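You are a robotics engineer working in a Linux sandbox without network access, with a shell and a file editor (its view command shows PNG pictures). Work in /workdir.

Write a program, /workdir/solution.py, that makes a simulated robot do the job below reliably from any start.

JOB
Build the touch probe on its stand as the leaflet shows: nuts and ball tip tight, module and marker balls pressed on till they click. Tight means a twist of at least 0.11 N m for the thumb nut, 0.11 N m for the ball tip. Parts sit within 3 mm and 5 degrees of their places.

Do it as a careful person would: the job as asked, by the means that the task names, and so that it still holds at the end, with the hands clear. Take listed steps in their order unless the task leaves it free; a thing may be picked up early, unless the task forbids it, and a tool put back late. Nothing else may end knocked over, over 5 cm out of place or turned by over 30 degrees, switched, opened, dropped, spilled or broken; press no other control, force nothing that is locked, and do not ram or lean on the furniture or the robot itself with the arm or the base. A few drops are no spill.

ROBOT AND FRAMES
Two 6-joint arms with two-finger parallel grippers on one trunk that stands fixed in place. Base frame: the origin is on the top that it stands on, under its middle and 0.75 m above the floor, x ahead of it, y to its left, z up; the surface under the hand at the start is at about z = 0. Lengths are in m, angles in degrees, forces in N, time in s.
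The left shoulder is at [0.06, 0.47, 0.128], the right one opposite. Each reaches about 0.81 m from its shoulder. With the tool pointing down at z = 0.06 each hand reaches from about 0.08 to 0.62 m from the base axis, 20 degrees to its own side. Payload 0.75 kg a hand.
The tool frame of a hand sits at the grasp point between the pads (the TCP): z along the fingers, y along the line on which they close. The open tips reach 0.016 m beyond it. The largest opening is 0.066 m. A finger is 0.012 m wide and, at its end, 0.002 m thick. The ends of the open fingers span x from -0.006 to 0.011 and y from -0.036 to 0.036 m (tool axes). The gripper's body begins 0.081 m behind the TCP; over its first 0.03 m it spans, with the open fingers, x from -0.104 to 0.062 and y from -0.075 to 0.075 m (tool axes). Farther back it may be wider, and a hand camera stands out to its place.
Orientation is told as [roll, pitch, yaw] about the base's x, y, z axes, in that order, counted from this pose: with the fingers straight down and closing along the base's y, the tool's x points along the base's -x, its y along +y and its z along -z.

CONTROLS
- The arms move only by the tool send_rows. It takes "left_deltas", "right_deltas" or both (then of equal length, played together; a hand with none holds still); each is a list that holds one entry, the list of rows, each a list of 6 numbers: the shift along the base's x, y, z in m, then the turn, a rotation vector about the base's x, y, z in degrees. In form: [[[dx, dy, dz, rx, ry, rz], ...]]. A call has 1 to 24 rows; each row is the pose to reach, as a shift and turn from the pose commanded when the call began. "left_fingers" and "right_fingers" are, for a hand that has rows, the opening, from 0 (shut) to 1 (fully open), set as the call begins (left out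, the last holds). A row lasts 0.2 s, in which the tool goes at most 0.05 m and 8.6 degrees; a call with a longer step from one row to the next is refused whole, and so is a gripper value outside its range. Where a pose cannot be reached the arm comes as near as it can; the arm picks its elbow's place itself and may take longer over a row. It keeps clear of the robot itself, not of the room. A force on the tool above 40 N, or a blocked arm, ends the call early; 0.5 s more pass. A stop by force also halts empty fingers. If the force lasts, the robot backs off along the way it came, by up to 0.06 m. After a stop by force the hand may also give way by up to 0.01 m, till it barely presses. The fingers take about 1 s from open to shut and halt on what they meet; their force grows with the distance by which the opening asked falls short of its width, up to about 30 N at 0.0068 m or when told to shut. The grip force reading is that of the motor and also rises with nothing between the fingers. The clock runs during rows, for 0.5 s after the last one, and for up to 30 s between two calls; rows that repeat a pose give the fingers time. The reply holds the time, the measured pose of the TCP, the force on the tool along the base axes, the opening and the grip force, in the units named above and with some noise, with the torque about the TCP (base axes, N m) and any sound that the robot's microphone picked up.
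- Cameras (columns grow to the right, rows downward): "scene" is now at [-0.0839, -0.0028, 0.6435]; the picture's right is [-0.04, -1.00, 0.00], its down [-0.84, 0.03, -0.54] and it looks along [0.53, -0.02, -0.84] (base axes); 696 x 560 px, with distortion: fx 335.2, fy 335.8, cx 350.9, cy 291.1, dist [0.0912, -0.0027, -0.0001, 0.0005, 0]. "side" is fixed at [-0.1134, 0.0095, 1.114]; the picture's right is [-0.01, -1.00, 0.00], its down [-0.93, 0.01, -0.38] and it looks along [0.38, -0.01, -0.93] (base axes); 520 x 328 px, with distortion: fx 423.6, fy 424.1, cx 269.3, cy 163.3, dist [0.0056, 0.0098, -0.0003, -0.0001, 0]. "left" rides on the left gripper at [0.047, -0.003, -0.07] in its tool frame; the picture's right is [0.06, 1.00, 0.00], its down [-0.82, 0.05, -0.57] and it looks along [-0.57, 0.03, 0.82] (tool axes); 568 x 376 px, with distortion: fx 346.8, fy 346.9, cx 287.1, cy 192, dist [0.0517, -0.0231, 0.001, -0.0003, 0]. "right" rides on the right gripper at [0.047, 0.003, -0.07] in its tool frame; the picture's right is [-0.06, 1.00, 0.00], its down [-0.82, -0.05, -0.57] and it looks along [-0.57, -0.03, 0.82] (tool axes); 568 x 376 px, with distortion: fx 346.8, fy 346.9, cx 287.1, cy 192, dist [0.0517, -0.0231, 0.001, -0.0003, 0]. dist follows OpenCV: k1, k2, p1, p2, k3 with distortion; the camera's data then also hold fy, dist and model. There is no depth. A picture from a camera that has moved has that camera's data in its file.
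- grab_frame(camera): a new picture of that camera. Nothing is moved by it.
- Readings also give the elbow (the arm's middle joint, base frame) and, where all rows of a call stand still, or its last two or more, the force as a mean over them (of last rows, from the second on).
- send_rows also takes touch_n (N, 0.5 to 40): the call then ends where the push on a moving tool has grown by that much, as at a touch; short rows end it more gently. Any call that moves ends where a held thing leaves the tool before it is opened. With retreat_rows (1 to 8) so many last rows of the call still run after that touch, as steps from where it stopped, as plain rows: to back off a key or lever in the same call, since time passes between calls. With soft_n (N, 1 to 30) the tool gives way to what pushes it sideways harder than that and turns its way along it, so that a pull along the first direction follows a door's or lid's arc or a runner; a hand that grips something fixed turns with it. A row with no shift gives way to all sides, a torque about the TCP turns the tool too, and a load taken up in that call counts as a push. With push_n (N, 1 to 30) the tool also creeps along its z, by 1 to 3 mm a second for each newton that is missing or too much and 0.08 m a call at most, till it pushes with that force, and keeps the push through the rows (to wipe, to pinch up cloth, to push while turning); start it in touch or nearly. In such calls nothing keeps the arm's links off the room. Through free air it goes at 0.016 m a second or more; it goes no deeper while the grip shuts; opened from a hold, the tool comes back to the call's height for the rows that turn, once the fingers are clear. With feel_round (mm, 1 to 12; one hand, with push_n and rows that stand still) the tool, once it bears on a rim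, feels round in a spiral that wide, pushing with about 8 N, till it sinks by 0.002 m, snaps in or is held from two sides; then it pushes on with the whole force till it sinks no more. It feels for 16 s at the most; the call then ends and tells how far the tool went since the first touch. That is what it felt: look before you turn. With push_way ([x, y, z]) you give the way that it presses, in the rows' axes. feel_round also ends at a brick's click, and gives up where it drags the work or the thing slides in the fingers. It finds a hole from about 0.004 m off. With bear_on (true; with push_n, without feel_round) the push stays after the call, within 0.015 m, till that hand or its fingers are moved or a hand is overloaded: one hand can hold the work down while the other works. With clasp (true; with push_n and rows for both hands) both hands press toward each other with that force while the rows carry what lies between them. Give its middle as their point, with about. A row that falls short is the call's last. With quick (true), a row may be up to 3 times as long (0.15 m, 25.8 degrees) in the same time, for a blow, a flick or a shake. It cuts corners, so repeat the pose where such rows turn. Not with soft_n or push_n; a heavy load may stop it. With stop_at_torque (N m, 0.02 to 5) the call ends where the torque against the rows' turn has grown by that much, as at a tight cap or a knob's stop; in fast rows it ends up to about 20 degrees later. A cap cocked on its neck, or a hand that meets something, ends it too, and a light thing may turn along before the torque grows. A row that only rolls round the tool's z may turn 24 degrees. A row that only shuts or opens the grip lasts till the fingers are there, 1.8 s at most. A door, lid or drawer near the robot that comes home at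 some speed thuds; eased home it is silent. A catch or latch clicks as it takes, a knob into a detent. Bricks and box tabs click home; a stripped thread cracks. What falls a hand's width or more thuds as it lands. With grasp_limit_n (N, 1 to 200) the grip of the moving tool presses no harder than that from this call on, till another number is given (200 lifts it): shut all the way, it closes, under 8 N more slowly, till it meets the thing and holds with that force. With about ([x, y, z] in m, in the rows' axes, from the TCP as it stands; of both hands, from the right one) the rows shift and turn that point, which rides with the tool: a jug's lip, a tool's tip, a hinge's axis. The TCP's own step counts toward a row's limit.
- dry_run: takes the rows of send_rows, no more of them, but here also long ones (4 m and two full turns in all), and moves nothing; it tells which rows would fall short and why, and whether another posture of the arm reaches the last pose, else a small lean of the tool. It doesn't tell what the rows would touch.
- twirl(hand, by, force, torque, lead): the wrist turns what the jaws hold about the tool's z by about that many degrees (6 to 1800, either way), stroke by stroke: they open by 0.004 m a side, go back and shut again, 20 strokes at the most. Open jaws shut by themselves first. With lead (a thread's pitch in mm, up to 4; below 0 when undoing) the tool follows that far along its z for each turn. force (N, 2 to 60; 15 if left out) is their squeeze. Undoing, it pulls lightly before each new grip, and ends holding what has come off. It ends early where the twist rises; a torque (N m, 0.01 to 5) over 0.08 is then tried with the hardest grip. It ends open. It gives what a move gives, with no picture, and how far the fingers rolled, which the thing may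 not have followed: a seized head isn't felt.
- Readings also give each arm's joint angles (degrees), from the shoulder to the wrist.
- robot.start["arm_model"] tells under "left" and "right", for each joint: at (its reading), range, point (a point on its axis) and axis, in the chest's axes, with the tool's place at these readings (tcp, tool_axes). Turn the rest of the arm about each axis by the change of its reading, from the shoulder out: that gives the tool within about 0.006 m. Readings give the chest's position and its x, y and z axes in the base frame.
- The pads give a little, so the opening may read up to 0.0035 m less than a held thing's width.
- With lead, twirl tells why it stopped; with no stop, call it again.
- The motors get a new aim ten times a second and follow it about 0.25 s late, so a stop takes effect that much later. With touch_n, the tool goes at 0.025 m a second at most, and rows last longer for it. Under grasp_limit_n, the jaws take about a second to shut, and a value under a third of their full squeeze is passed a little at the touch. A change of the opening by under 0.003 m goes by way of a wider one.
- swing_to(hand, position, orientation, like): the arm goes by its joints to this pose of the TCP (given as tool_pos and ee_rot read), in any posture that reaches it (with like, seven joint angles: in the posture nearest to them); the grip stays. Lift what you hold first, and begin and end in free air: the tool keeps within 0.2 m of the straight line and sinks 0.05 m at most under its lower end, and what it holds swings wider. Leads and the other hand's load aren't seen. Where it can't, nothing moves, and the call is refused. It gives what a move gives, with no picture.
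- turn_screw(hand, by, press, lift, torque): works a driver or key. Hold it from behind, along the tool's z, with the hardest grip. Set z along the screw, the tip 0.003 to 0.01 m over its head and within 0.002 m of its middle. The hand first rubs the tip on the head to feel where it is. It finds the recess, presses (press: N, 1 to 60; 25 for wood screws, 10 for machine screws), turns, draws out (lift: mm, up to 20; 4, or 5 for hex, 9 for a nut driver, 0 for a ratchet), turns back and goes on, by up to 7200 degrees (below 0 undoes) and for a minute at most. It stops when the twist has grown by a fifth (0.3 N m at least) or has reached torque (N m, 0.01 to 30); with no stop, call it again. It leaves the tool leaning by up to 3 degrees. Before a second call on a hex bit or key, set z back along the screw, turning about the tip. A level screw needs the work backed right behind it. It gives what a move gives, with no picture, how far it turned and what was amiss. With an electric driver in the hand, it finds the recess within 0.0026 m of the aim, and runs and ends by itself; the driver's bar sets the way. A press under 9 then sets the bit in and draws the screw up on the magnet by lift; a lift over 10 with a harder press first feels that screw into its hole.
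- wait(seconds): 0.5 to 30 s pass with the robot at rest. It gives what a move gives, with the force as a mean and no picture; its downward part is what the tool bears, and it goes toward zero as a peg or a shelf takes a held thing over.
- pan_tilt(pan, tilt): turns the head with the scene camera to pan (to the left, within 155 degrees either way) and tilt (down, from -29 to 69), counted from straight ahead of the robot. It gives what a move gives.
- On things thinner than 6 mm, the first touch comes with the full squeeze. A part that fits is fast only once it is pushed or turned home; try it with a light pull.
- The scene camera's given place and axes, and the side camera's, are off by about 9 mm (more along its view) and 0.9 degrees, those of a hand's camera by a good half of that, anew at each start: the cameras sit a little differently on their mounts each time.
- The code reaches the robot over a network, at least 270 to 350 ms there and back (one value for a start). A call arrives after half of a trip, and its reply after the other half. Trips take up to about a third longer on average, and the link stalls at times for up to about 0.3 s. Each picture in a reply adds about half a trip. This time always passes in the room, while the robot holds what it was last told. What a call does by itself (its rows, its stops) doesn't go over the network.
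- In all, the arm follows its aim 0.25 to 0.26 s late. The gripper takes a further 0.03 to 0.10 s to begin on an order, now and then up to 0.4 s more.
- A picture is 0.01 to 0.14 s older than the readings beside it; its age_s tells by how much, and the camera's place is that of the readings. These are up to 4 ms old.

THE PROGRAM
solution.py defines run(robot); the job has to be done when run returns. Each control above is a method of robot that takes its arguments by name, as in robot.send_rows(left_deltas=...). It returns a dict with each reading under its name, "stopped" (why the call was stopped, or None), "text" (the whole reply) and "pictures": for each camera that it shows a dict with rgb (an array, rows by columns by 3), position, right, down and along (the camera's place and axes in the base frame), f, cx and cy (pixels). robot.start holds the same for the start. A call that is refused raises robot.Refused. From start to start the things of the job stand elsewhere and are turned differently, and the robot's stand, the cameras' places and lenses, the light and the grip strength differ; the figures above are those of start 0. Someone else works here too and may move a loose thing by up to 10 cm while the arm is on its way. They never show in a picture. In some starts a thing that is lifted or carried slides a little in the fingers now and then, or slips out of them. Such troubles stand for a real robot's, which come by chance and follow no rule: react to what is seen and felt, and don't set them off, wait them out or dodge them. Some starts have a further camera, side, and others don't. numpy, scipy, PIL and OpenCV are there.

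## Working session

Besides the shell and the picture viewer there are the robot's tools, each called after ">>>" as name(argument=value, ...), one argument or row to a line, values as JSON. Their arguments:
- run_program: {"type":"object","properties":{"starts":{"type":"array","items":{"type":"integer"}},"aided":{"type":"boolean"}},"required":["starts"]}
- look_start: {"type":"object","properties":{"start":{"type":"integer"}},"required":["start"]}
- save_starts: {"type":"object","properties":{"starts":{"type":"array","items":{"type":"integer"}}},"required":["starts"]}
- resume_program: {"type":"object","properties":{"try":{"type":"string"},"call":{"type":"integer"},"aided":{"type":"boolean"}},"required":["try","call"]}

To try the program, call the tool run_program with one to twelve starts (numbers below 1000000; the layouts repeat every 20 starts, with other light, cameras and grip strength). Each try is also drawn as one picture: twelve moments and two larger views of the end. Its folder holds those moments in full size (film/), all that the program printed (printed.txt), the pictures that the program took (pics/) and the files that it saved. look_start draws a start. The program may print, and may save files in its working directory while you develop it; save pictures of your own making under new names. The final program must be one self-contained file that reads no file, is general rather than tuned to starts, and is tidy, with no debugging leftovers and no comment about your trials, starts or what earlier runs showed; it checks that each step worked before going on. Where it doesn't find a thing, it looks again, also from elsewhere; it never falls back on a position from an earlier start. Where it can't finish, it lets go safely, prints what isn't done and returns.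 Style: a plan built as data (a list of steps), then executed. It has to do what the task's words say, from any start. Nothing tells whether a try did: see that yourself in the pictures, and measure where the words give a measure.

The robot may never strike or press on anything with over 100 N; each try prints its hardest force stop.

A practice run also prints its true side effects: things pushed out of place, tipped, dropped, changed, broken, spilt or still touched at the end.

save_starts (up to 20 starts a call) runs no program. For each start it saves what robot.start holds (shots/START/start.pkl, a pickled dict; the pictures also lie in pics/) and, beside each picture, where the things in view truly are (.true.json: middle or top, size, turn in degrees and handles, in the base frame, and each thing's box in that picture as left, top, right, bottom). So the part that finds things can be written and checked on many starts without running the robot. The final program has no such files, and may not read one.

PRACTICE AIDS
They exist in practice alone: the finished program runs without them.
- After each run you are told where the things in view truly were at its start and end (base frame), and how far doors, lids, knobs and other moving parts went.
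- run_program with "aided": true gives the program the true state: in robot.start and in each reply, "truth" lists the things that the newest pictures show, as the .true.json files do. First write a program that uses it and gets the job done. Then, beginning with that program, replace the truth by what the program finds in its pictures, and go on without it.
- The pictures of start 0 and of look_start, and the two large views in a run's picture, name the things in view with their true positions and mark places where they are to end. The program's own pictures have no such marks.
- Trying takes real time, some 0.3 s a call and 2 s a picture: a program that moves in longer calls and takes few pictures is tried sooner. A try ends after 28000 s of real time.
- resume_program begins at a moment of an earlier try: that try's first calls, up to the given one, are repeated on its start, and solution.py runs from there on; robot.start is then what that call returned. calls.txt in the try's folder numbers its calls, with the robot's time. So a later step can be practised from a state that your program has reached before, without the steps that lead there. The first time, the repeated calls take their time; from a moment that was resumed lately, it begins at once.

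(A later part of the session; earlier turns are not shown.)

```bash
cd /workdir && cat src/f_world.py src/g_calibrate.py src/h_survey.py
```

```text
from e_arm import *

# ---------------------------------------------------------------- the workplace

WORK_DEPTH = 195.0  # the free room behind the stand's middle; other things may stand beyond it
MAST = Kind("mast", Shape([Cone(DARK, 58, 0, 25), Cone(DARK, 25, 25, 700)]))
ARM_BASE = Kind("arm base", Shape([Cone(DARK, 108, 0, 15), Cone(DARK, 75, 15, 150)]))


def view_pose(point, yaw, lean, spot):
    """The tool pose that has a point at a spot of its frame. A lean above zero makes the camera look steeper."""
    return shift(*point) @ spun(2, yaw) @ spun(1, lean) @ DOWN @ shift(*-np.asarray(spot, float))


def in_view(distance, up=0.0):
    """The spot in the tool's frame that the hand camera sees so far off, so many degrees above its middle."""
    return np.array([47, 0, -70]) + distance * np.array([-np.sin((35 - up) * RAD), 0, np.cos((35 - up) * RAD)])


class World:
    """What stands where, and how to move among it."""

    def __init__(self, robot):
        self.robot = robot
        self.arms = [Arm(robot, side) for side in ("left", "right")]
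        self.fixtures = [Thing(MAST, np.eye(4))] + [Thing(ARM_BASE, shift(*arm.linkage.shoulder[:2]))
                                                    for arm in self.arms]
        self.stand, self.parts, self.boards = None, [], []
        self.phantoms = []  # things that weren't there on a closer look
        self.busy = set(self.arms)
        self.chance = np.random.default_rng(0)

    @property
    def assembly(self):
        return [part for part in self.parts if part.seat or part is self.stand]

    def whim(self, size):
        """A random amount, so that a thing tried again isn't tried in just the same way."""
        return self.chance.uniform(-size, size)

    def nearest_arm(self, point):
        return min(self.arms, key=lambda arm: norm(point - arm.linkage.shoulder))

    def floor(self, point):
        """The height of the table, board or level of the stand at a point."""
        column = point * [1, 1, 0] + np.arange(0, 65, 0.5)[:, None] * Z
        return max([0] + [column[thing.distance(column) < 0.2, 2].max(initial=0) for thing in self.boards + self.assembly
                          if max(norm((point - thing.middle)[:2]), 40) < thing.kind.shape.radius])

    def gaps(self, balls, ignore=()):
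        """The gap between a set of balls and each thing near them, the table first."""
        gaps = [(balls[:, 2] - balls[:, 3]).min()]
        for thing in self.fixtures + self.boards + self.parts:
            near = balls[norm(balls[:, :3] - thing.middle) - balls[:, 3] < thing.kind.shape.size + 20]
            if len(near) and thing not in ignore:
                gaps.append((thing.distance(near[:, :3]) - near[:, 3]).min())
        return np.array(gaps)

    def overreach(self, balls):
        """How far the balls that are low enough to meet something reach beyond the work area."""
        low = balls[balls[:, 2] - balls[:, 3] < 270]
        if self.stand is None or not len(low):
            return 0.0
        return max((low[:, 0] + low[:, 3]).max() - self.stand.pose[0, 3] - WORK_DEPTH, 0.0)

    def swept(self, arm, way, opening):
        """The balls of the hand and of its load all along a way."""
        stops = [way[0]] + [q for a, b in zip(way, way[1:])
                            for q in np.linspace(a, b, 2 + int(np.abs(b - a) @ [0.6, 0.6, 0.4, 0.3, 0.3, 0.1]))[1:]]
        balls = [arm.balls(q, opening) for q in stops]
        if arm.load:
            corners = moved(arm.grip, arm.load.kind.shape.corners[::3])
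            balls += [np.c_[moved(arm.tool(q), corners), np.zeros(len(corners))] for q in stops]
        return np.concatenate(balls)

    def travel(self, arm, pose, opening=None):
        """Takes the tool to a pose by the lowest way that is clear, after parking the other arm."""
        for other in self.busy - {arm}:
            self.park(other)
        self.busy = {arm}
        return self.fly(arm, pose, opening)

    def park(self, arm):
        x, y, _ = arm.linkage.shoulder
        self.fly(arm, shift(x + 190, y, 260) @ DOWN)
        self.busy = self.busy - {arm}

    def fly(self, arm, pose, opening=None):
        ends = [arm.q, arm.nearest(pose)]
        widest, ignore = max(arm.opening, opening or 0), [arm.load]
        at_ends = np.concatenate([self.swept(arm, [q], widest) for q in ends])
        wanted = min(18, self.gaps(at_ends, ignore).min() - 2)
        heights = [arm.linkage.frames(q)[1][2, 3] for q in ends]
        for height in [0, *np.arange(min(heights) + 40, 480, 40), 480]:
            rise, fall = ([arm.nearest(shift(z=z) @ arm.tool(q))
                           for z in np.linspace(0, max(height - start, 0), 4)[1:] if z > 0]
                          for q, start in zip(ends, heights))
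            way = [*rise, *fall[::-1], ends[1]]
            balls = self.swept(arm, [arm.q] + way, widest)
            if self.gaps(balls, ignore).min() >= wanted and self.overreach(balls) <= self.overreach(at_ends) + 8:
                break
        return arm.move(way, opening)

    def viewpoint(self, arm, point, spot, yaw, lean, opening=WIDEST):
        """The clear and reachable view of a point that is nearest to the wished yaw and lean, or None."""
        options = sorted(itertools.product(range(-180, 180, 20), range(-50, 31, 10)),
                         key=lambda option: abs(option[0]) + 2.5 * abs(option[1] - lean))
        for turned, leaned in options:
            pose = view_pose(point, yaw + turned, leaned, spot)
            q = arm.solve(pose)
            if spare_range(q) > 4:
                balls = arm.balls(q, opening)
                if self.gaps(balls).min() > 14 and self.overreach(balls) <= self.overreach(np.r_[point, 10][None]):
                    return pose
        return None
from f_world import *

# ---------------------------------------------------------------- calibration
# The arms' readings are off by some degrees, so each arm learns its errors from views of the stand.

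LIKELY_ERRORS = np.repeat([2.0, 2.0, 4.0, 0.6, 1.5, 0.3], 3)
STAND_VIEWS = (  # distance, yaw from the arm's own direction, lean
    (330, 0, 0), (250, 0, 20), (230, 60, 0), (210, 130, 10), (230, 0, -20), (200, -60, 0), (230, -130, 10), (190, 0, 10))
FINGER_EDGES = np.array([[[6.7, 0.19, 15.9], [-0.2, -0.11, 14.9]], [[8.6, 2.31, 12.9], [14.67, 16.0, -17.65]],
                         [[-2.2, -0.02, 13.2], [-14.8, 3.52, -21.2]]])


def find_stand(world):
    """Finds the stand with the head camera, which is turned elsewhere if it doesn't show it."""
    for head in (None, (0, 55), (25, 50), (-25, 50)):
        if head:
            world.robot.pan_tilt(pan=head[0], tilt=head[1])
        picture = Picture(world.robot.grab_frame(camera="scene")["pictures"]["scene"])
        guesses = itertools.product((200, 330, 460), (-195, -65, 65, 195), range(-40, 50, 10))
        best = matches(STAND, [shift(x, y) @ spun(2, yaw) for x, y, yaw in guesses], [picture], 70)[0]
        best = matches(STAND, [best.pose], [picture], 15)[0]
        if best.score > 0.4:
            world.stand = Thing(STAND, best.pose)
            world.parts = [world.stand]
            return True
    return False


def sight_stand(picture, stand, slack):
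    """The stand's pose as a picture has it, searched within the slack, and the share of its edges that fits."""
    along, rolls = picture.pose[:3, 2], np.linspace(-1, 1, 7) * slack / 8
    poses = [about(stand.middle, np.r_[depth * along, roll * along]) @ stand.pose
             for roll in rolls for depth in (-slack / 4, 0, slack / 4)]
    fits = []
    for guess in matches(STAND, poses, [picture], slack)[:3]:
        for reach in (8, 4):
            motion, _, share = picture.fit([guess], doubts(15, 5), reach=reach)
            guess.pose = motion @ guess.pose
        fits.append(guess.pose)
    turned = [Thing(STAND, pose @ spun(2, yaw)) for pose in fits for yaw in range(0, 360, 90)]
    fits = [(picture.fit([thing], doubts(5, 2), reach=2.5), thing) for thing in turned]
    (motion, _, share), thing = max(fits, key=lambda fit: fit[0][2])
    return motion @ thing.pose, share


def sight_fingers(arm, pictures):
    """The camera's mount as the fingers' edges tell it, from the mean of some pictures."""
    mean = copy(pictures[0])
    mean.smooth, mean.pose = np.mean([picture.smooth for picture in pictures], 0), arm.mount
    mean.clear = np.ones_like(mean.clear)
    edges = [line_points(*((edge + arm.opening / 2 * Y) * [1, side, 1])) for edge in FINGER_EDGES for side in (-1, 1)]
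    fingers = Thing(Kind("fingers", Shape([Ball(DARK, 0.1, 0)], edges)), np.eye(4))
    motion, _, share = mean.fit([fingers], doubts(3, 0.15), reach=14, pivot=mean.eye)
    return inv(motion) @ arm.mount if share > 0.6 else None


def adjust(world, sightings, mounts):
    """Sets the arms' errors and the stand's pose so that they agree with all that was seen."""
    first = world.stand.pose

    def misses(values):
        world.stand.pose = shift(*values[:2]) @ first @ spun(2, values[2])
        for arm, errors in zip(world.arms, values[3:].reshape(2, -1)):
            arm.set_errors(errors * LIKELY_ERRORS)
        lifted = shift(z=50)
        seen = [step_between(world.stand.pose @ lifted, arm.tool(q) @ arm.mount @ pose @ lifted)
                for arm, q, pose in sightings]
        seen += [step_between(inv(mount), inv(arm.mount)) * [3, 3, 3, 1, 1, 1] for arm, mount in mounts.items()]
        return np.r_[(np.array(seen) / np.repeat([0.3, 0.12], 3)).ravel(), values[3:]]

    rough = least_squares(misses, np.zeros(39), max_nfev=8).x
    return misses(least_squares(misses, rough, loss="soft_l1", f_scale=1.5, max_nfev=12).x)


def calibrate(world):
    """Learns each arm's errors; tells whether both arms saw the stand well enough."""
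    sightings, mounts = [], {}
    for arm in world.arms:
        pictures, count = [], 0
        for distance, yaw, lean in STAND_VIEWS:
            target = world.stand.pose[:3, 3] + 30 * Z
            yaw += bearing(target - arm.linkage.shoulder)
            pose = world.viewpoint(arm, target, in_view(distance if count else 330, 3), yaw, lean)
            if pose is None:
                continue
            world.travel(arm, pose, WIDEST)
            pictures.append(arm.look())
            seen, share = sight_stand(pictures[-1], world.stand, (70, 30, 30, 16)[min(count, 3)])
            quarter = 90 * round(rotvec(inv(world.stand.pose) @ seen)[2] / 90)
            if not sightings:
                world.stand.pose, quarter = world.stand.pose @ spun(2, quarter), 0
            if share > 0.5 and not quarter:
                count += 1
                sightings.append((arm, arm.q, inv(pictures[-1].pose) @ seen))
                adjust(world, sightings, mounts)
        mount = sight_fingers(arm, pictures)
        if mount is not None:
            mounts[arm] = mount
        if count < 4:
            return False
    adjust(world, sightings, mounts)
    return True
from g_calibrate import *

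# ---------------------------------------------------------------- finding the parts

SURVEY = (  # where the left hand looks (x, y) and with which yaw; the right hand mirrors it
    (210, 50, -80), (480, 50, -50), (350, 150, -80), (500, 260, -60), (220, 260, -100), (350, 380, -80),
    (220, 480, -100), (360, 560, -80), (500, 480, -50), (500, 550, 50), (360, 480, 80), (220, 550, 90),
    (220, 320, 90), (360, 260, 70), (510, 350, 30), (490, 120, -10), (210, 90, 20))
TABLE = np.stack(np.meshgrid(np.arange(640.0, 64, -1), np.arange(680.0, -680, -1), [0.0], indexing="ij"), -1)[:, :, 0]
SIGNAL_COLOURS = {MODULE: GREEN, STEM: RED, BUSH: TEAL, NUT: BRASS}
LIKELY, SURE = 0.3, 0.5  # scores of a match that is worth a closer look, and of one that leaves no doubt


def table_map(pictures, images, height, steepness):
    """Lays images, one for each picture, on the table; the greater the steepness, the more steep views count."""
    total, weight = 0, np.zeros(TABLE.shape[:2], np.float32)
    coarse = cv2.resize(TABLE, None, fx=0.125, fy=0.125, interpolation=cv2.INTER_AREA) + height * Z
    for picture, image in zip(pictures, images):
        share = ((picture.eye[2] - height) / norm(coarse - picture.eye)) ** steepness
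        pixels, share = (cv2.resize(layer.astype(np.float32), weight.shape[::-1])
                         for layer in (picture.pixels(coarse), share))
        share *= cv2.remap(picture.clear, pixels, None, cv2.INTER_NEAREST)
        laid = cv2.remap(image, pixels, None, cv2.INTER_LINEAR, borderMode=cv2.BORDER_REPLICATE)
        total, weight = total + np.atleast_3d(laid) * share[..., None], weight + share
    return total / (weight[..., None] + 1e-30), weight > 1e-9


def overview(pictures):
    """A picture of the table as from far above, put together from the given ones."""
    image, seen = table_map(pictures, [picture.smooth for picture in pictures], 8, 20)
    picture = Picture(dict(rgb=image.clip(0, 255), f=10000, cx=0, cy=0), frame(TABLE[0, 0] + 10008 * Z, -Z, -Y))
    picture.smooth, picture.clear = image, cv2.erode(seen.astype(np.uint8), np.ones((5, 5), np.uint8))
    return picture


def oddness(picture):
    """How much each pixel differs from its surroundings."""
    small = cv2.resize(picture.smooth.clip(0, 255).astype(np.uint8), None, fx=0.25, fy=0.25)
    usual = cv2.resize(cv2.medianBlur(small, 13), picture.clear.shape[::-1])
    return np.minimum(np.abs(picture.smooth - usual).max(2), 60) / 60


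def peaks(response, least, count):
    """The places on the table where a response is greatest."""
    response = cv2.GaussianBlur(response.astype(np.float32), (0, 0), 4)
    rows, columns = np.nonzero((response >= cv2.dilate(response, np.ones((15, 15), np.uint8))) & (response > least))
    return TABLE[rows, columns][np.argsort(-response[rows, columns])[:count]]


def resting_poses(world, kind, point, tilts=None, step=20):
    """Poses in which a kind of thing may rest, with its middle over a point."""
    poses = []
    for lean in tilts or kind.rests:
        if lean % 180:
            turns = [spun(2, yaw) @ spun(1, lean) @ spun(2, spin)
                     for yaw in range(0, 180 if kind.reversible and lean == 90 else 360, step)
                     for spin in range(0, kind.period or 1, 90 if kind.period == 180 else 20)]
        else:
            turns = [spun(2, yaw) @ spun(1, lean)
                     for yaw in np.arange(0, kind.period or 1, min(15, 300 / kind.shape.radius))]
        for rotation in turns:
            thing = Thing(kind, rotation)
            poses.append(shift(*(point - thing.middle)[:2], world.floor(point) - thing.bottom) @ rotation)
    return poses


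def best_views(world, pictures, point, size, count=3):
    """The pictures that show a place best: near, whole, and from different sides."""
    around = point + size * np.r_[heading(np.arange(0, 360, 60)), [Z]] + 12 * Z
    shown = {picture: picture.shows(around, [world.stand]).mean() for picture in pictures}
    chosen = []
    for _ in range(count):
        def merit(picture):
            apart = min([angle_between(picture.eye - point, other.eye - point) for other in chosen] + [35])
            return shown[picture] ** 3 * (apart + 8) * (min(angle_between(picture.eye - point, Z), 30) + 25) \
                * picture.scale(point) ** 1.5
        left = [picture for picture in pictures if picture not in chosen and shown[picture] > 0.6]
        chosen += sorted(left, key=merit)[-1:]
    return chosen


def overlaps(thing, others):
    core = moved(thing.pose, 0.5 * (thing.kind.shape.corners[::4] + thing.kind.shape.middle))
    return any(other.distance(core + (other.middle - thing.middle).clip(-12, 12) * Z).min() < 0 for other in others)


def large_things(world, above, kind):
    """The best match for a large, flat kind of thing in each stretch of the table."""
    return [matches(kind, resting_poses(world, kind, np.array([340, y, 0]), [0])[::1 + 5 * (kind in (RING, PLATE))],
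                    [above], 270 - 0.75 * kind.shape.radius)[0] for y in range(-440, 441, 220)]


def find_boards(world, pictures, above):
    for board in sorted(large_things(world, above, BOARD), key=lambda board: -board.score):
        if board.score > 0.42 and not overlaps(board, world.boards):
            board.pose = above.fit([board], np.diag([9, 9, 1e-4, 1e-4, 1e-4, 4]))[0] @ board.pose
            turns = [board.pose @ spun(2, yaw) for yaw in range(0, 360, 90)]
            near = best_views(world, pictures, board.middle, 90, 4) or [above]
            world.fixtures.append(max((matches(kind, turns, near, 3, play=0.8)[0] for kind in PEGS),
                                      key=lambda pegs: pegs.score))
            world.boards.append(board)


def find_parts(world, pictures, above):
    """Adds to the world those parts that it lacks and the pictures show."""
    def lacking(kind):
        return KIT[kind] - sum(part.kind is kind for part in world.parts)

    def places(kind):
        if kind.shape.radius > 30:
            return [thing.middle * [1, 1, 0] for thing in large_things(world, above, kind)]
        if kind in SIGNAL_COLOURS:
            layer = above.layers[SIGNAL_COLOURS[kind] + 2].astype(np.float32)
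            points = peaks(layer - cv2.morphologyEx(layer, cv2.MORPH_OPEN, np.ones((41, 41))), 30, 16)
        else:
            points = peaks(odd, 0.15, 200)
        return [point for point in points
                if min(thing.distance(point + 10 * Z) for thing in world.parts + world.fixtures) > 3]

    def recognise(kind, point, tilts):
        views = best_views(world, pictures, point, 0.8 * kind.shape.radius, 4)
        if len(views) < 2:
            return []
        return matches(kind, resting_poses(world, kind, point, tilts), views, min(0.8 * kind.shape.size, 20),
                       (-8, -4, 0, 4, 8), [world.stand], play=0.8)[:1]

    odd, spare = table_map(pictures, [oddness(picture) for picture in pictures], 13, 2)[0], []
    for tilts, least in (([0], SURE), (None, LIKELY)):
        for kinds in ((RING, PLATE, STAR), SIGNAL_COLOURS, (TIP, CELL, MARKER)):
            found = [thing for kind in kinds if lacking(kind)
                     for point in places(kind) for thing in recognise(kind, point, tilts)]
            for thing, phantom in itertools.product(found, world.phantoms):
                if thing.kind is phantom.kind and norm(thing.middle - phantom.middle) < 20:
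                    thing.score *= 0.8
            for thing in sorted(found, key=lambda thing: -thing.score):
                if thing.score > least and not overlaps(thing, world.parts + spare):
                    (world.parts if lacking(thing.kind) else spare).append(thing)


def survey(world):
    """Looks over the whole table with both hands and finds the loose parts anew."""
    pictures = []
    for arm in sorted(world.arms, key=lambda arm: arm not in world.busy):
        side = np.sign(arm.linkage.shoulder[1])
        for x, y, yaw in SURVEY:
            pose = world.viewpoint(arm, np.array([x, side * y, 0]), in_view(300, 3), side * yaw + world.whim(25), 10)
            if pose is not None:
                world.travel(arm, pose, WIDEST)
                pictures.append(arm.look())
    above = overview(pictures)
    if not world.boards:
        find_boards(world, pictures, above)
    world.parts = world.assembly
    find_parts(world, pictures, above)
```

```bash
cd /workdir && cat src/i_inspect.py src/j_grasp.py src/k_place.py
```

```text
from h_survey import *

# ---------------------------------------------------------------- looking closely


def leaning_poses(world, kind, point):
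    """Poses in which a kind of thing may lean on a board's edge, with its middle over a point."""
    poses = []
    for board, side in itertools.product(world.boards, (X, Y, -X, -Y)):
        outward = board.pose[:3, :3] @ side
        beyond = (point - board.middle) @ outward - BOARD.shape.corners[:, 0].max()
        if abs(beyond) < kind.shape.radius + 4 and board.distance(point) < kind.shape.radius + 6:
            poses += [about(point + 6 * Z, np.r_[0, 0, 3 - world.floor(point) * 0.7, lean * np.cross(Z, outward)]) @ pose
                      for lean in ((8,) if kind.shape.radius > 30 else (14, 26, 38))
                      for pose in resting_poses(world, kind, point, [0])]
    return poses


def track(thing, picture, doubt, others, reach):
    """Fits a thing's pose to one more picture; returns the doubt left and the share of its edges that fits."""
    others = [other for other in others if other is not thing]
    thing.pose = matches(thing.kind, [thing.pose], [picture], reach, others=others)[0].pose
    doubt = doubt + doubts(1.5, 0.1)
    motion, doubt, share = picture.fit([thing], doubt, others, reach=4 + thing.kind.shape.size / 15)
    thing.pose = motion @ thing.pose
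    thing.score = picture.scores(thing, np.zeros((1, 3)), others)[0]
    return doubt, share


def judge(world, part, pictures):
    """The likeliest pose of a part in some close pictures."""
    kind, point = part.kind, part.middle * [1, 1, 0]
    others = [other for other in world.parts if other is not part and norm(other.middle - part.middle) < 150]
    leaning = leaning_poses(world, kind, point)
    families = [(resting_poses(world, kind, point, [lean], 12), 8 if lean else 3 if leaning else 0.4, 1 if lean else 1.15)
                for lean in kind.rests] + [(leaning, 8, 1.05)] * bool(leaning)
    verdicts = []
    for poses, lean_doubt, favour in families:
        for guess in matches(kind, poses, pictures, 9, (-8, -4, 0, 4, 8), others, play=0.6)[:3]:
            doubt, scores = doubts(1.5, lean_doubt, 8), []
            for picture in 2 * pictures:
                doubt, share = track(guess, picture, doubt, others, 2.5)
                scores.append(guess.score)
            guess.score = np.mean(scores[len(pictures):])
            verdicts.append((favour * guess.score, guess))
    return max(verdicts, key=lambda verdict: verdict[0])[1]


def inspect(world, arm, part, yaw):
    """Looks closely at a loose part from two sides and notes its pose; forgets it if it isn't there."""
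    pictures = []
    for turned in (70, 0, -70, 140):
        spot = in_view(135 + 2 * part.kind.shape.size, 3)
        pose = world.viewpoint(arm, part.middle, spot, yaw + turned + world.whim(10), 0)
        if pose is not None and len(pictures) < 2 and all(
                angle_between(moved(pose, arm.mount[:3, 3]) - part.middle, picture.eye - part.middle) > 20
                for picture in pictures):
            world.travel(arm, pose, WIDEST)
            pictures.append(arm.look())
    verdict = judge(world, part, pictures) if pictures else part
    if verdict.score < LIKELY + 0.05:
        world.parts.remove(part)
        world.phantoms.append(part)
        return False
    part.pose, part.score = verdict.pose, verdict.score
    return True


def look_around(world, arm, point):
    """Looks for missing parts round a point."""
    pictures = []
    for turned in (100, 35, -35, -100):
        yaw = bearing(point - arm.linkage.shoulder) + turned + world.whim(15)
        pose = world.viewpoint(arm, point * [1, 1, 0], in_view(320, 3), yaw, 10)
        if pose is not None:
            world.travel(arm, pose, WIDEST)
            pictures.append(arm.look())
    if pictures:
        find_parts(world, pictures, overview(pictures))
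from i_inspect import *

# ---------------------------------------------------------------- picking up

PAD = np.array([2.5, 0, 12])  # the spot between the fingertips that takes hold
HOVER = 40.0
Grasp = namedtuple("Grasp", "cost grip width arm opening goal", defaults=[None] * 5)
COST = attrgetter("cost")


def awkwardness(world, arm, pose, opening, part, lift=HOVER):
    """How ill a tool pose suits the arm and the things round it."""
    if pose[2, 2] > -0.5:
        return np.inf
    q, raised = arm.solve(pose), arm.solve(shift(z=lift) @ pose)
    spare = min(spare_range(q), spare_range(raised))
    if spare < 0:
        return np.inf
    balls = arm.balls(q, opening)
    if (balls[:, 2] - balls[:, 3]).min() < -2:
        return np.inf
    gaps = world.gaps(balls, [part])
    return (3 * np.exp(-spare / 10) + np.sum(3 * np.exp(-gaps.clip(-8) / 1.5) + 0.5 * np.exp(-gaps.clip(0) / 8))
            + world.overreach(balls) / 8 + norm(pose[:3, 3] - arm.linkage.shoulder) / 300 + abs(q[5]) / 400)


@lru_cache(maxsize=None)
def symmetries(kind):
    """The turns after which a kind of part looks the same."""
    spins = [spun(2, angle) for angle in range(0, 360, kind.period or 15)]
    flip = about(kind.shape.middle, np.r_[0, 0, 0, 180 * Y])
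    return spins + [flip @ spin for spin in spins] * kind.reversible


def grips(kind, leans):
    """Ways to hold a kind of part, with the hand leaning from its axis by each of some angles."""
    return [Grasp(abs(wrap(lean, 180)) / 15 + rank,
                  inv(view_pose(hold.spot if abs(lean) < 90 else kind.shape.middle, hold.direction + side, lean, PAD)),
                  hold.width)
            for lean in leans for rank, hold in enumerate(kind.holds) for side in (-90, 90)[:1 + (kind.period == 120)]]


def best_put(world, part, grasp, goals, lift):
    """Completes a grasp with the easiest way to put the part at one of the goals."""
    cost, goal = min(((cost + awkwardness(world, grasp.arm, goal @ turned @ inv(grasp.grip), grasp.width + 6, part, lift),
                       goal @ turned) for cost, goal in goals for turned in symmetries(part.kind)),
                     key=lambda put: put[0])
    return grasp._replace(cost=grasp.cost + cost, goal=goal)


def plan_grasp(world, arms, part, leans, goals, lift):
    """The best way to take a part to one of the goals, each of which comes with a cost."""
    kind, best = part.kind, Grasp(np.inf)
    if not kind.period:
        part.pose = frame(part.pose[:3, 3], part.pose[:3, 2], Z if 3 < tilt(part.pose) < 177 else X)

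    def take(arm, grasp, turned, room):
        grip, opening = grasp.grip @ turned, grasp.width + room
        cost = grasp.cost + (room < 10) * 1.5 + awkwardness(world, arm, part.pose @ inv(grip), opening, part)
        return Grasp(cost, grip, grasp.width, arm, opening)

    takes = [min((take(arm, grasp, turned, room) for turned in symmetries(kind) for room in (14, 7)), key=COST)
             for arm in arms for grasp in grips(kind, leans)]
    for grasp in sorted(takes, key=COST):
        if grasp.cost + 1.5 < best.cost:
            best = min(best, best_put(world, part, grasp, goals, lift), key=COST)
    return best


def holding(arm):
    return arm.load is not None and arm.opening > 3


def pick_up(world, part, grasp):
    """Takes a part and lifts it clear; tells whether the hand has it."""
    arm = grasp.arm
    hover = part.pose @ inv(grasp.grip) @ shift(z=-HOVER)
    world.travel(arm, shift(z=15) @ hover, max(grasp.opening, 44))
    arm.land(hover)
    seen = Thing(part.kind, part.pose)
    _, share = track(seen, arm.look(), doubts(1, 0.5, 1), [other for other in world.parts if other is not part], 5)
    if share < 0.45 or seen.score < LIKELY - 0.1:
        return False
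    part.pose = seen.pose
    pose = part.pose @ inv(grasp.grip)
    arm.land(shift(z=15) @ pose, grasp.opening)
    if any(norm(arm.land(pose) * [1, 1, 0.7]) < allowed for allowed in (1.1, 1.4, 2, 3)):
        arm.set_fingers(0)
        if -5 < arm.opening - grasp.width < 3.5:
            arm.load, arm.grip = part, inv(arm.pose) @ part.pose
            arm.grip[1, 3] = grasp.grip[1, 3]
            tops = [other.top for other in world.assembly if norm((other.middle - part.middle)[:2]) < 45]
            arm.back_off((35 + max([part.bottom] + tops) - part.bottom) * Z)
    if not holding(arm):
        let_go(arm, grasp.opening)
    return holding(arm)


def let_go(arm, opening):
    """Opens the hand and draws it back."""
    arm.load = None
    arm.set_fingers(opening)
    arm.back_off(HOVER * unit(Z - arm.pose[:3, 2]))
from j_grasp import *

# ---------------------------------------------------------------- putting in place

CLEARANCE = 22.0  # the height over its entry from which a part is lined up


@dataclass(eq=False)
class Seat:
    kind: Kind
    pose: np.ndarray  # the part's place in the stand's frame
    entry: float  # the height over that place at which it begins to go in
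    rest: float = 0  # the height at which it comes to rest before it is fastened
    clicks: bool = False
    stroke: float = 0  # for a thread, the angle by which the hand has room to turn it at a time


def load_pose(arm):
    arm.load.pose = arm.pose @ arm.grip
    return arm.load.pose


def carrying(arm, goal, height):
    """The tool pose that has the held part at a height over a goal."""
    return shift(z=height) @ goal @ inv(arm.grip)


def sight_load(arm, picture):
    """Measures how the part sits in the hand; returns the share of its edges that fits."""
    axes = np.kron(np.eye(2), arm.pose[:3, :3])
    pad = moved(arm.pose, PAD)
    fits = []
    for lean, slide in itertools.product((0, -10, 10, -22, 22), (0, -3, 3)):
        guess = Thing(arm.load.kind, about(pad, axes @ [slide, 0, slide / 2, 0, lean, 0]) @ load_pose(arm))
        doubt = axes @ np.diag(np.square([1.2, 0.4, 1.2, 0.5, 4 if lean else 1, 1])) @ axes.T
        motion, _, share = picture.fit([guess], doubt, reach=8, pivot=pad)
        fits.append((share - 0.02 * abs(lean) ** 0.5 - 0.02 * bool(slide), motion @ guess.pose))
    share, pose = max(fits, key=lambda fit: fit[0])
    if share > 0.35:
        arm.grip = inv(arm.pose) @ pose
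    load_pose(arm)
    return share


def sight_assembly(world, picture, pivot, others=()):
    """Shifts and turns the stand, with all that is on it, to where the picture has it."""
    things = [part for part in world.assembly if part not in others]
    fits = [picture.fit(things, doubts(np.array([slack, slack, 0.7]), 0.1, 0.5 * slack), others, reach, pivot)
            for slack, reach in ((1, 5), (3, 14), (6, 28))]
    most = max(share for _, _, share in fits)
    motion, _, share = next(fit for fit in fits if fit[2] > most - 0.06)
    if share > 0.42:
        level = about(pivot, np.r_[moved(motion, pivot) - pivot, rotvec(motion) * Z])
        for part in world.assembly:
            part.pose = level @ part.pose
    return share


def sight_seated(world, picture, part, seat):
    """Measures how far over its seat a part is; None if the picture doesn't show it there."""
    sight_assembly(world, picture, part.middle, [part])
    home, fits = Thing(part.kind, world.stand.pose @ seat.pose), []
    for height in np.arange(0, min(seat.entry, 12) + 1.5, 1.5):
        guess = Thing(part.kind, shift(z=height) @ home.pose)
        motion, _, share = picture.fit([guess], doubts(np.array([0.15, 0.15, 1]), 0.5, 1),
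                                       [other for other in world.assembly if other is not part], reach=5)
        fits.append(Thing(part.kind, motion @ guess.pose, share))
    best = max(fits, key=lambda fit: fit.score)
    part.score = best.score
    if best.score < 0.3:
        return None
    part.pose = best.pose
    return (best.middle - home.middle)[2]


def height_over(arm, goal):
    return moved(load_pose(arm), arm.load.kind.shape.middle)[2] - moved(goal, arm.load.kind.shape.middle)[2]


def sink(arm, goal, height):
    """Lowers the held part till it is at a height over its goal or bears on something; returns its height."""
    for _ in range(14):
        above = height_over(arm, goal)
        if above < height or arm.push > TOUCH or not holding(arm):
            break
        arm.lower(np.clip(0.8 * (above - height) - 4, 2.2, 15))
    return height_over(arm, goal)


def free_places(world, part, tilts):
    """Poses, each with a cost, in which to set a part down on a level spot with room round it."""
    shape, others = part.kind.shape, [thing for thing in world.parts + world.fixtures if thing is not part]
    spots = np.array(list(itertools.product(range(130, 400, 20), range(-380, 381, 20), [0]))) + world.whim(10) * Y
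    bother = norm(spots - part.middle) / 300
    bother += (shape.size + 60 - np.min([other.distance(spots + 12 * Z) for other in others], 0)).clip(0) / 8
    for thing in (part, world.stand):
        bother += (np.abs(norm(spots - world.nearest_arm(thing.middle).linkage.shoulder) - 400) - 60).clip(0) / 30
    for board in world.boards:
        inside = np.abs(moved(inv(board.pose), spots)[:, :2]).max(1) - BOARD.shape.corners[:, 0].max()
        bother += 10 * (np.abs(inside) < shape.radius + 15)
    return [(bother[i] + abs(wrap(lean, 90)) / 6, pose) for i in np.argsort(bother)[[0, 6]] for lean in tilts
            for pose in resting_poses(world, part.kind, spots[i], [lean], 30)[::1 + 4 * (shape.radius > 30)]]


def set_down(world, arm, goal):
    """Sets the held part down on the table."""
    part = arm.load
    world.travel(arm, carrying(arm, goal, 35))
    arm.land(carrying(arm, goal, 20))
    if holding(arm):
        if sight_load(arm, arm.look()) > 0.35:
            arm.land(carrying(arm, goal, 5))
        sink(arm, goal, -2)
        part.pose = load_pose(arm)
    let_go(arm, arm.opening + 16)


def put_aside(world, arm):
    """Sets the held part down wherever there is room, upright if that can be done."""
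    grasp = Grasp(0, arm.grip, arm.opening, arm)
    goals = free_places(world, arm.load, (0, 12, 30, 90))
    set_down(world, arm, best_put(world, arm.load, grasp, [(cost + tilt(goal) / 15, goal) for cost, goal in goals], HOVER).goal)


def line_up(world, arm, seat, place):
    """Holds the part over its place and measures where both are; tells whether it can go in from there."""
    arm.land(carrying(arm, world.stand.pose @ place, seat.entry + CLEARANCE))
    if not holding(arm):
        return False
    picture = arm.look()
    if sight_load(arm, picture) < 0.35:
        return False
    sight_assembly(world, picture, moved(world.stand.pose, seat.pose[:3, 3] + seat.entry * Z), [arm.load])
    goal = world.stand.pose @ place
    if awkwardness(world, arm, carrying(arm, goal, seat.rest), arm.opening, arm.load, seat.entry - seat.rest) > 30:
        return False
    arm.land(carrying(arm, goal, seat.entry + 7))
    return holding(arm)


def click_home(arm, foot):
    """Presses the held part down ever harder; tells whether it clicked."""
    clicked = False
    for _ in range(8):
        arm.press(foot, 3.5)
        clicked = any(sound in str(arm.reply.get("heard")) for sound in ("snap", "click"))
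        if clicked or arm.push > 23 or arm.reply["stopped"]:
            break
    arm.relax()
    return clicked


def insert(world, arm, seat, place):
    """Lowers the held part into its place on the stand, in some tries; tells whether it went in."""
    world.travel(arm, carrying(arm, world.stand.pose @ place, seat.entry + CLEARANCE + 12))
    inside = max(seat.entry - 4, (seat.entry + seat.rest) / 2 + 0.7)
    for attempt in range(9):
        if not holding(arm) or ((attempt % 3 == 0 or seat.clicks) and not line_up(world, arm, seat, place)):
            return False
        goal = shift(*(0.6 * heading(137.5 * attempt) * max(attempt - 1, 0) ** 0.5)) @ world.stand.pose @ place
        arm.land(carrying(arm, goal, seat.entry - 4), free=False)
        if sink(arm, goal, inside - 2) < inside or seat.clicks:
            sink(arm, goal, seat.rest - 3)
            if not seat.clicks or click_home(arm, arm.grip[:3, 3]):
                return holding(arm)
    return False
```

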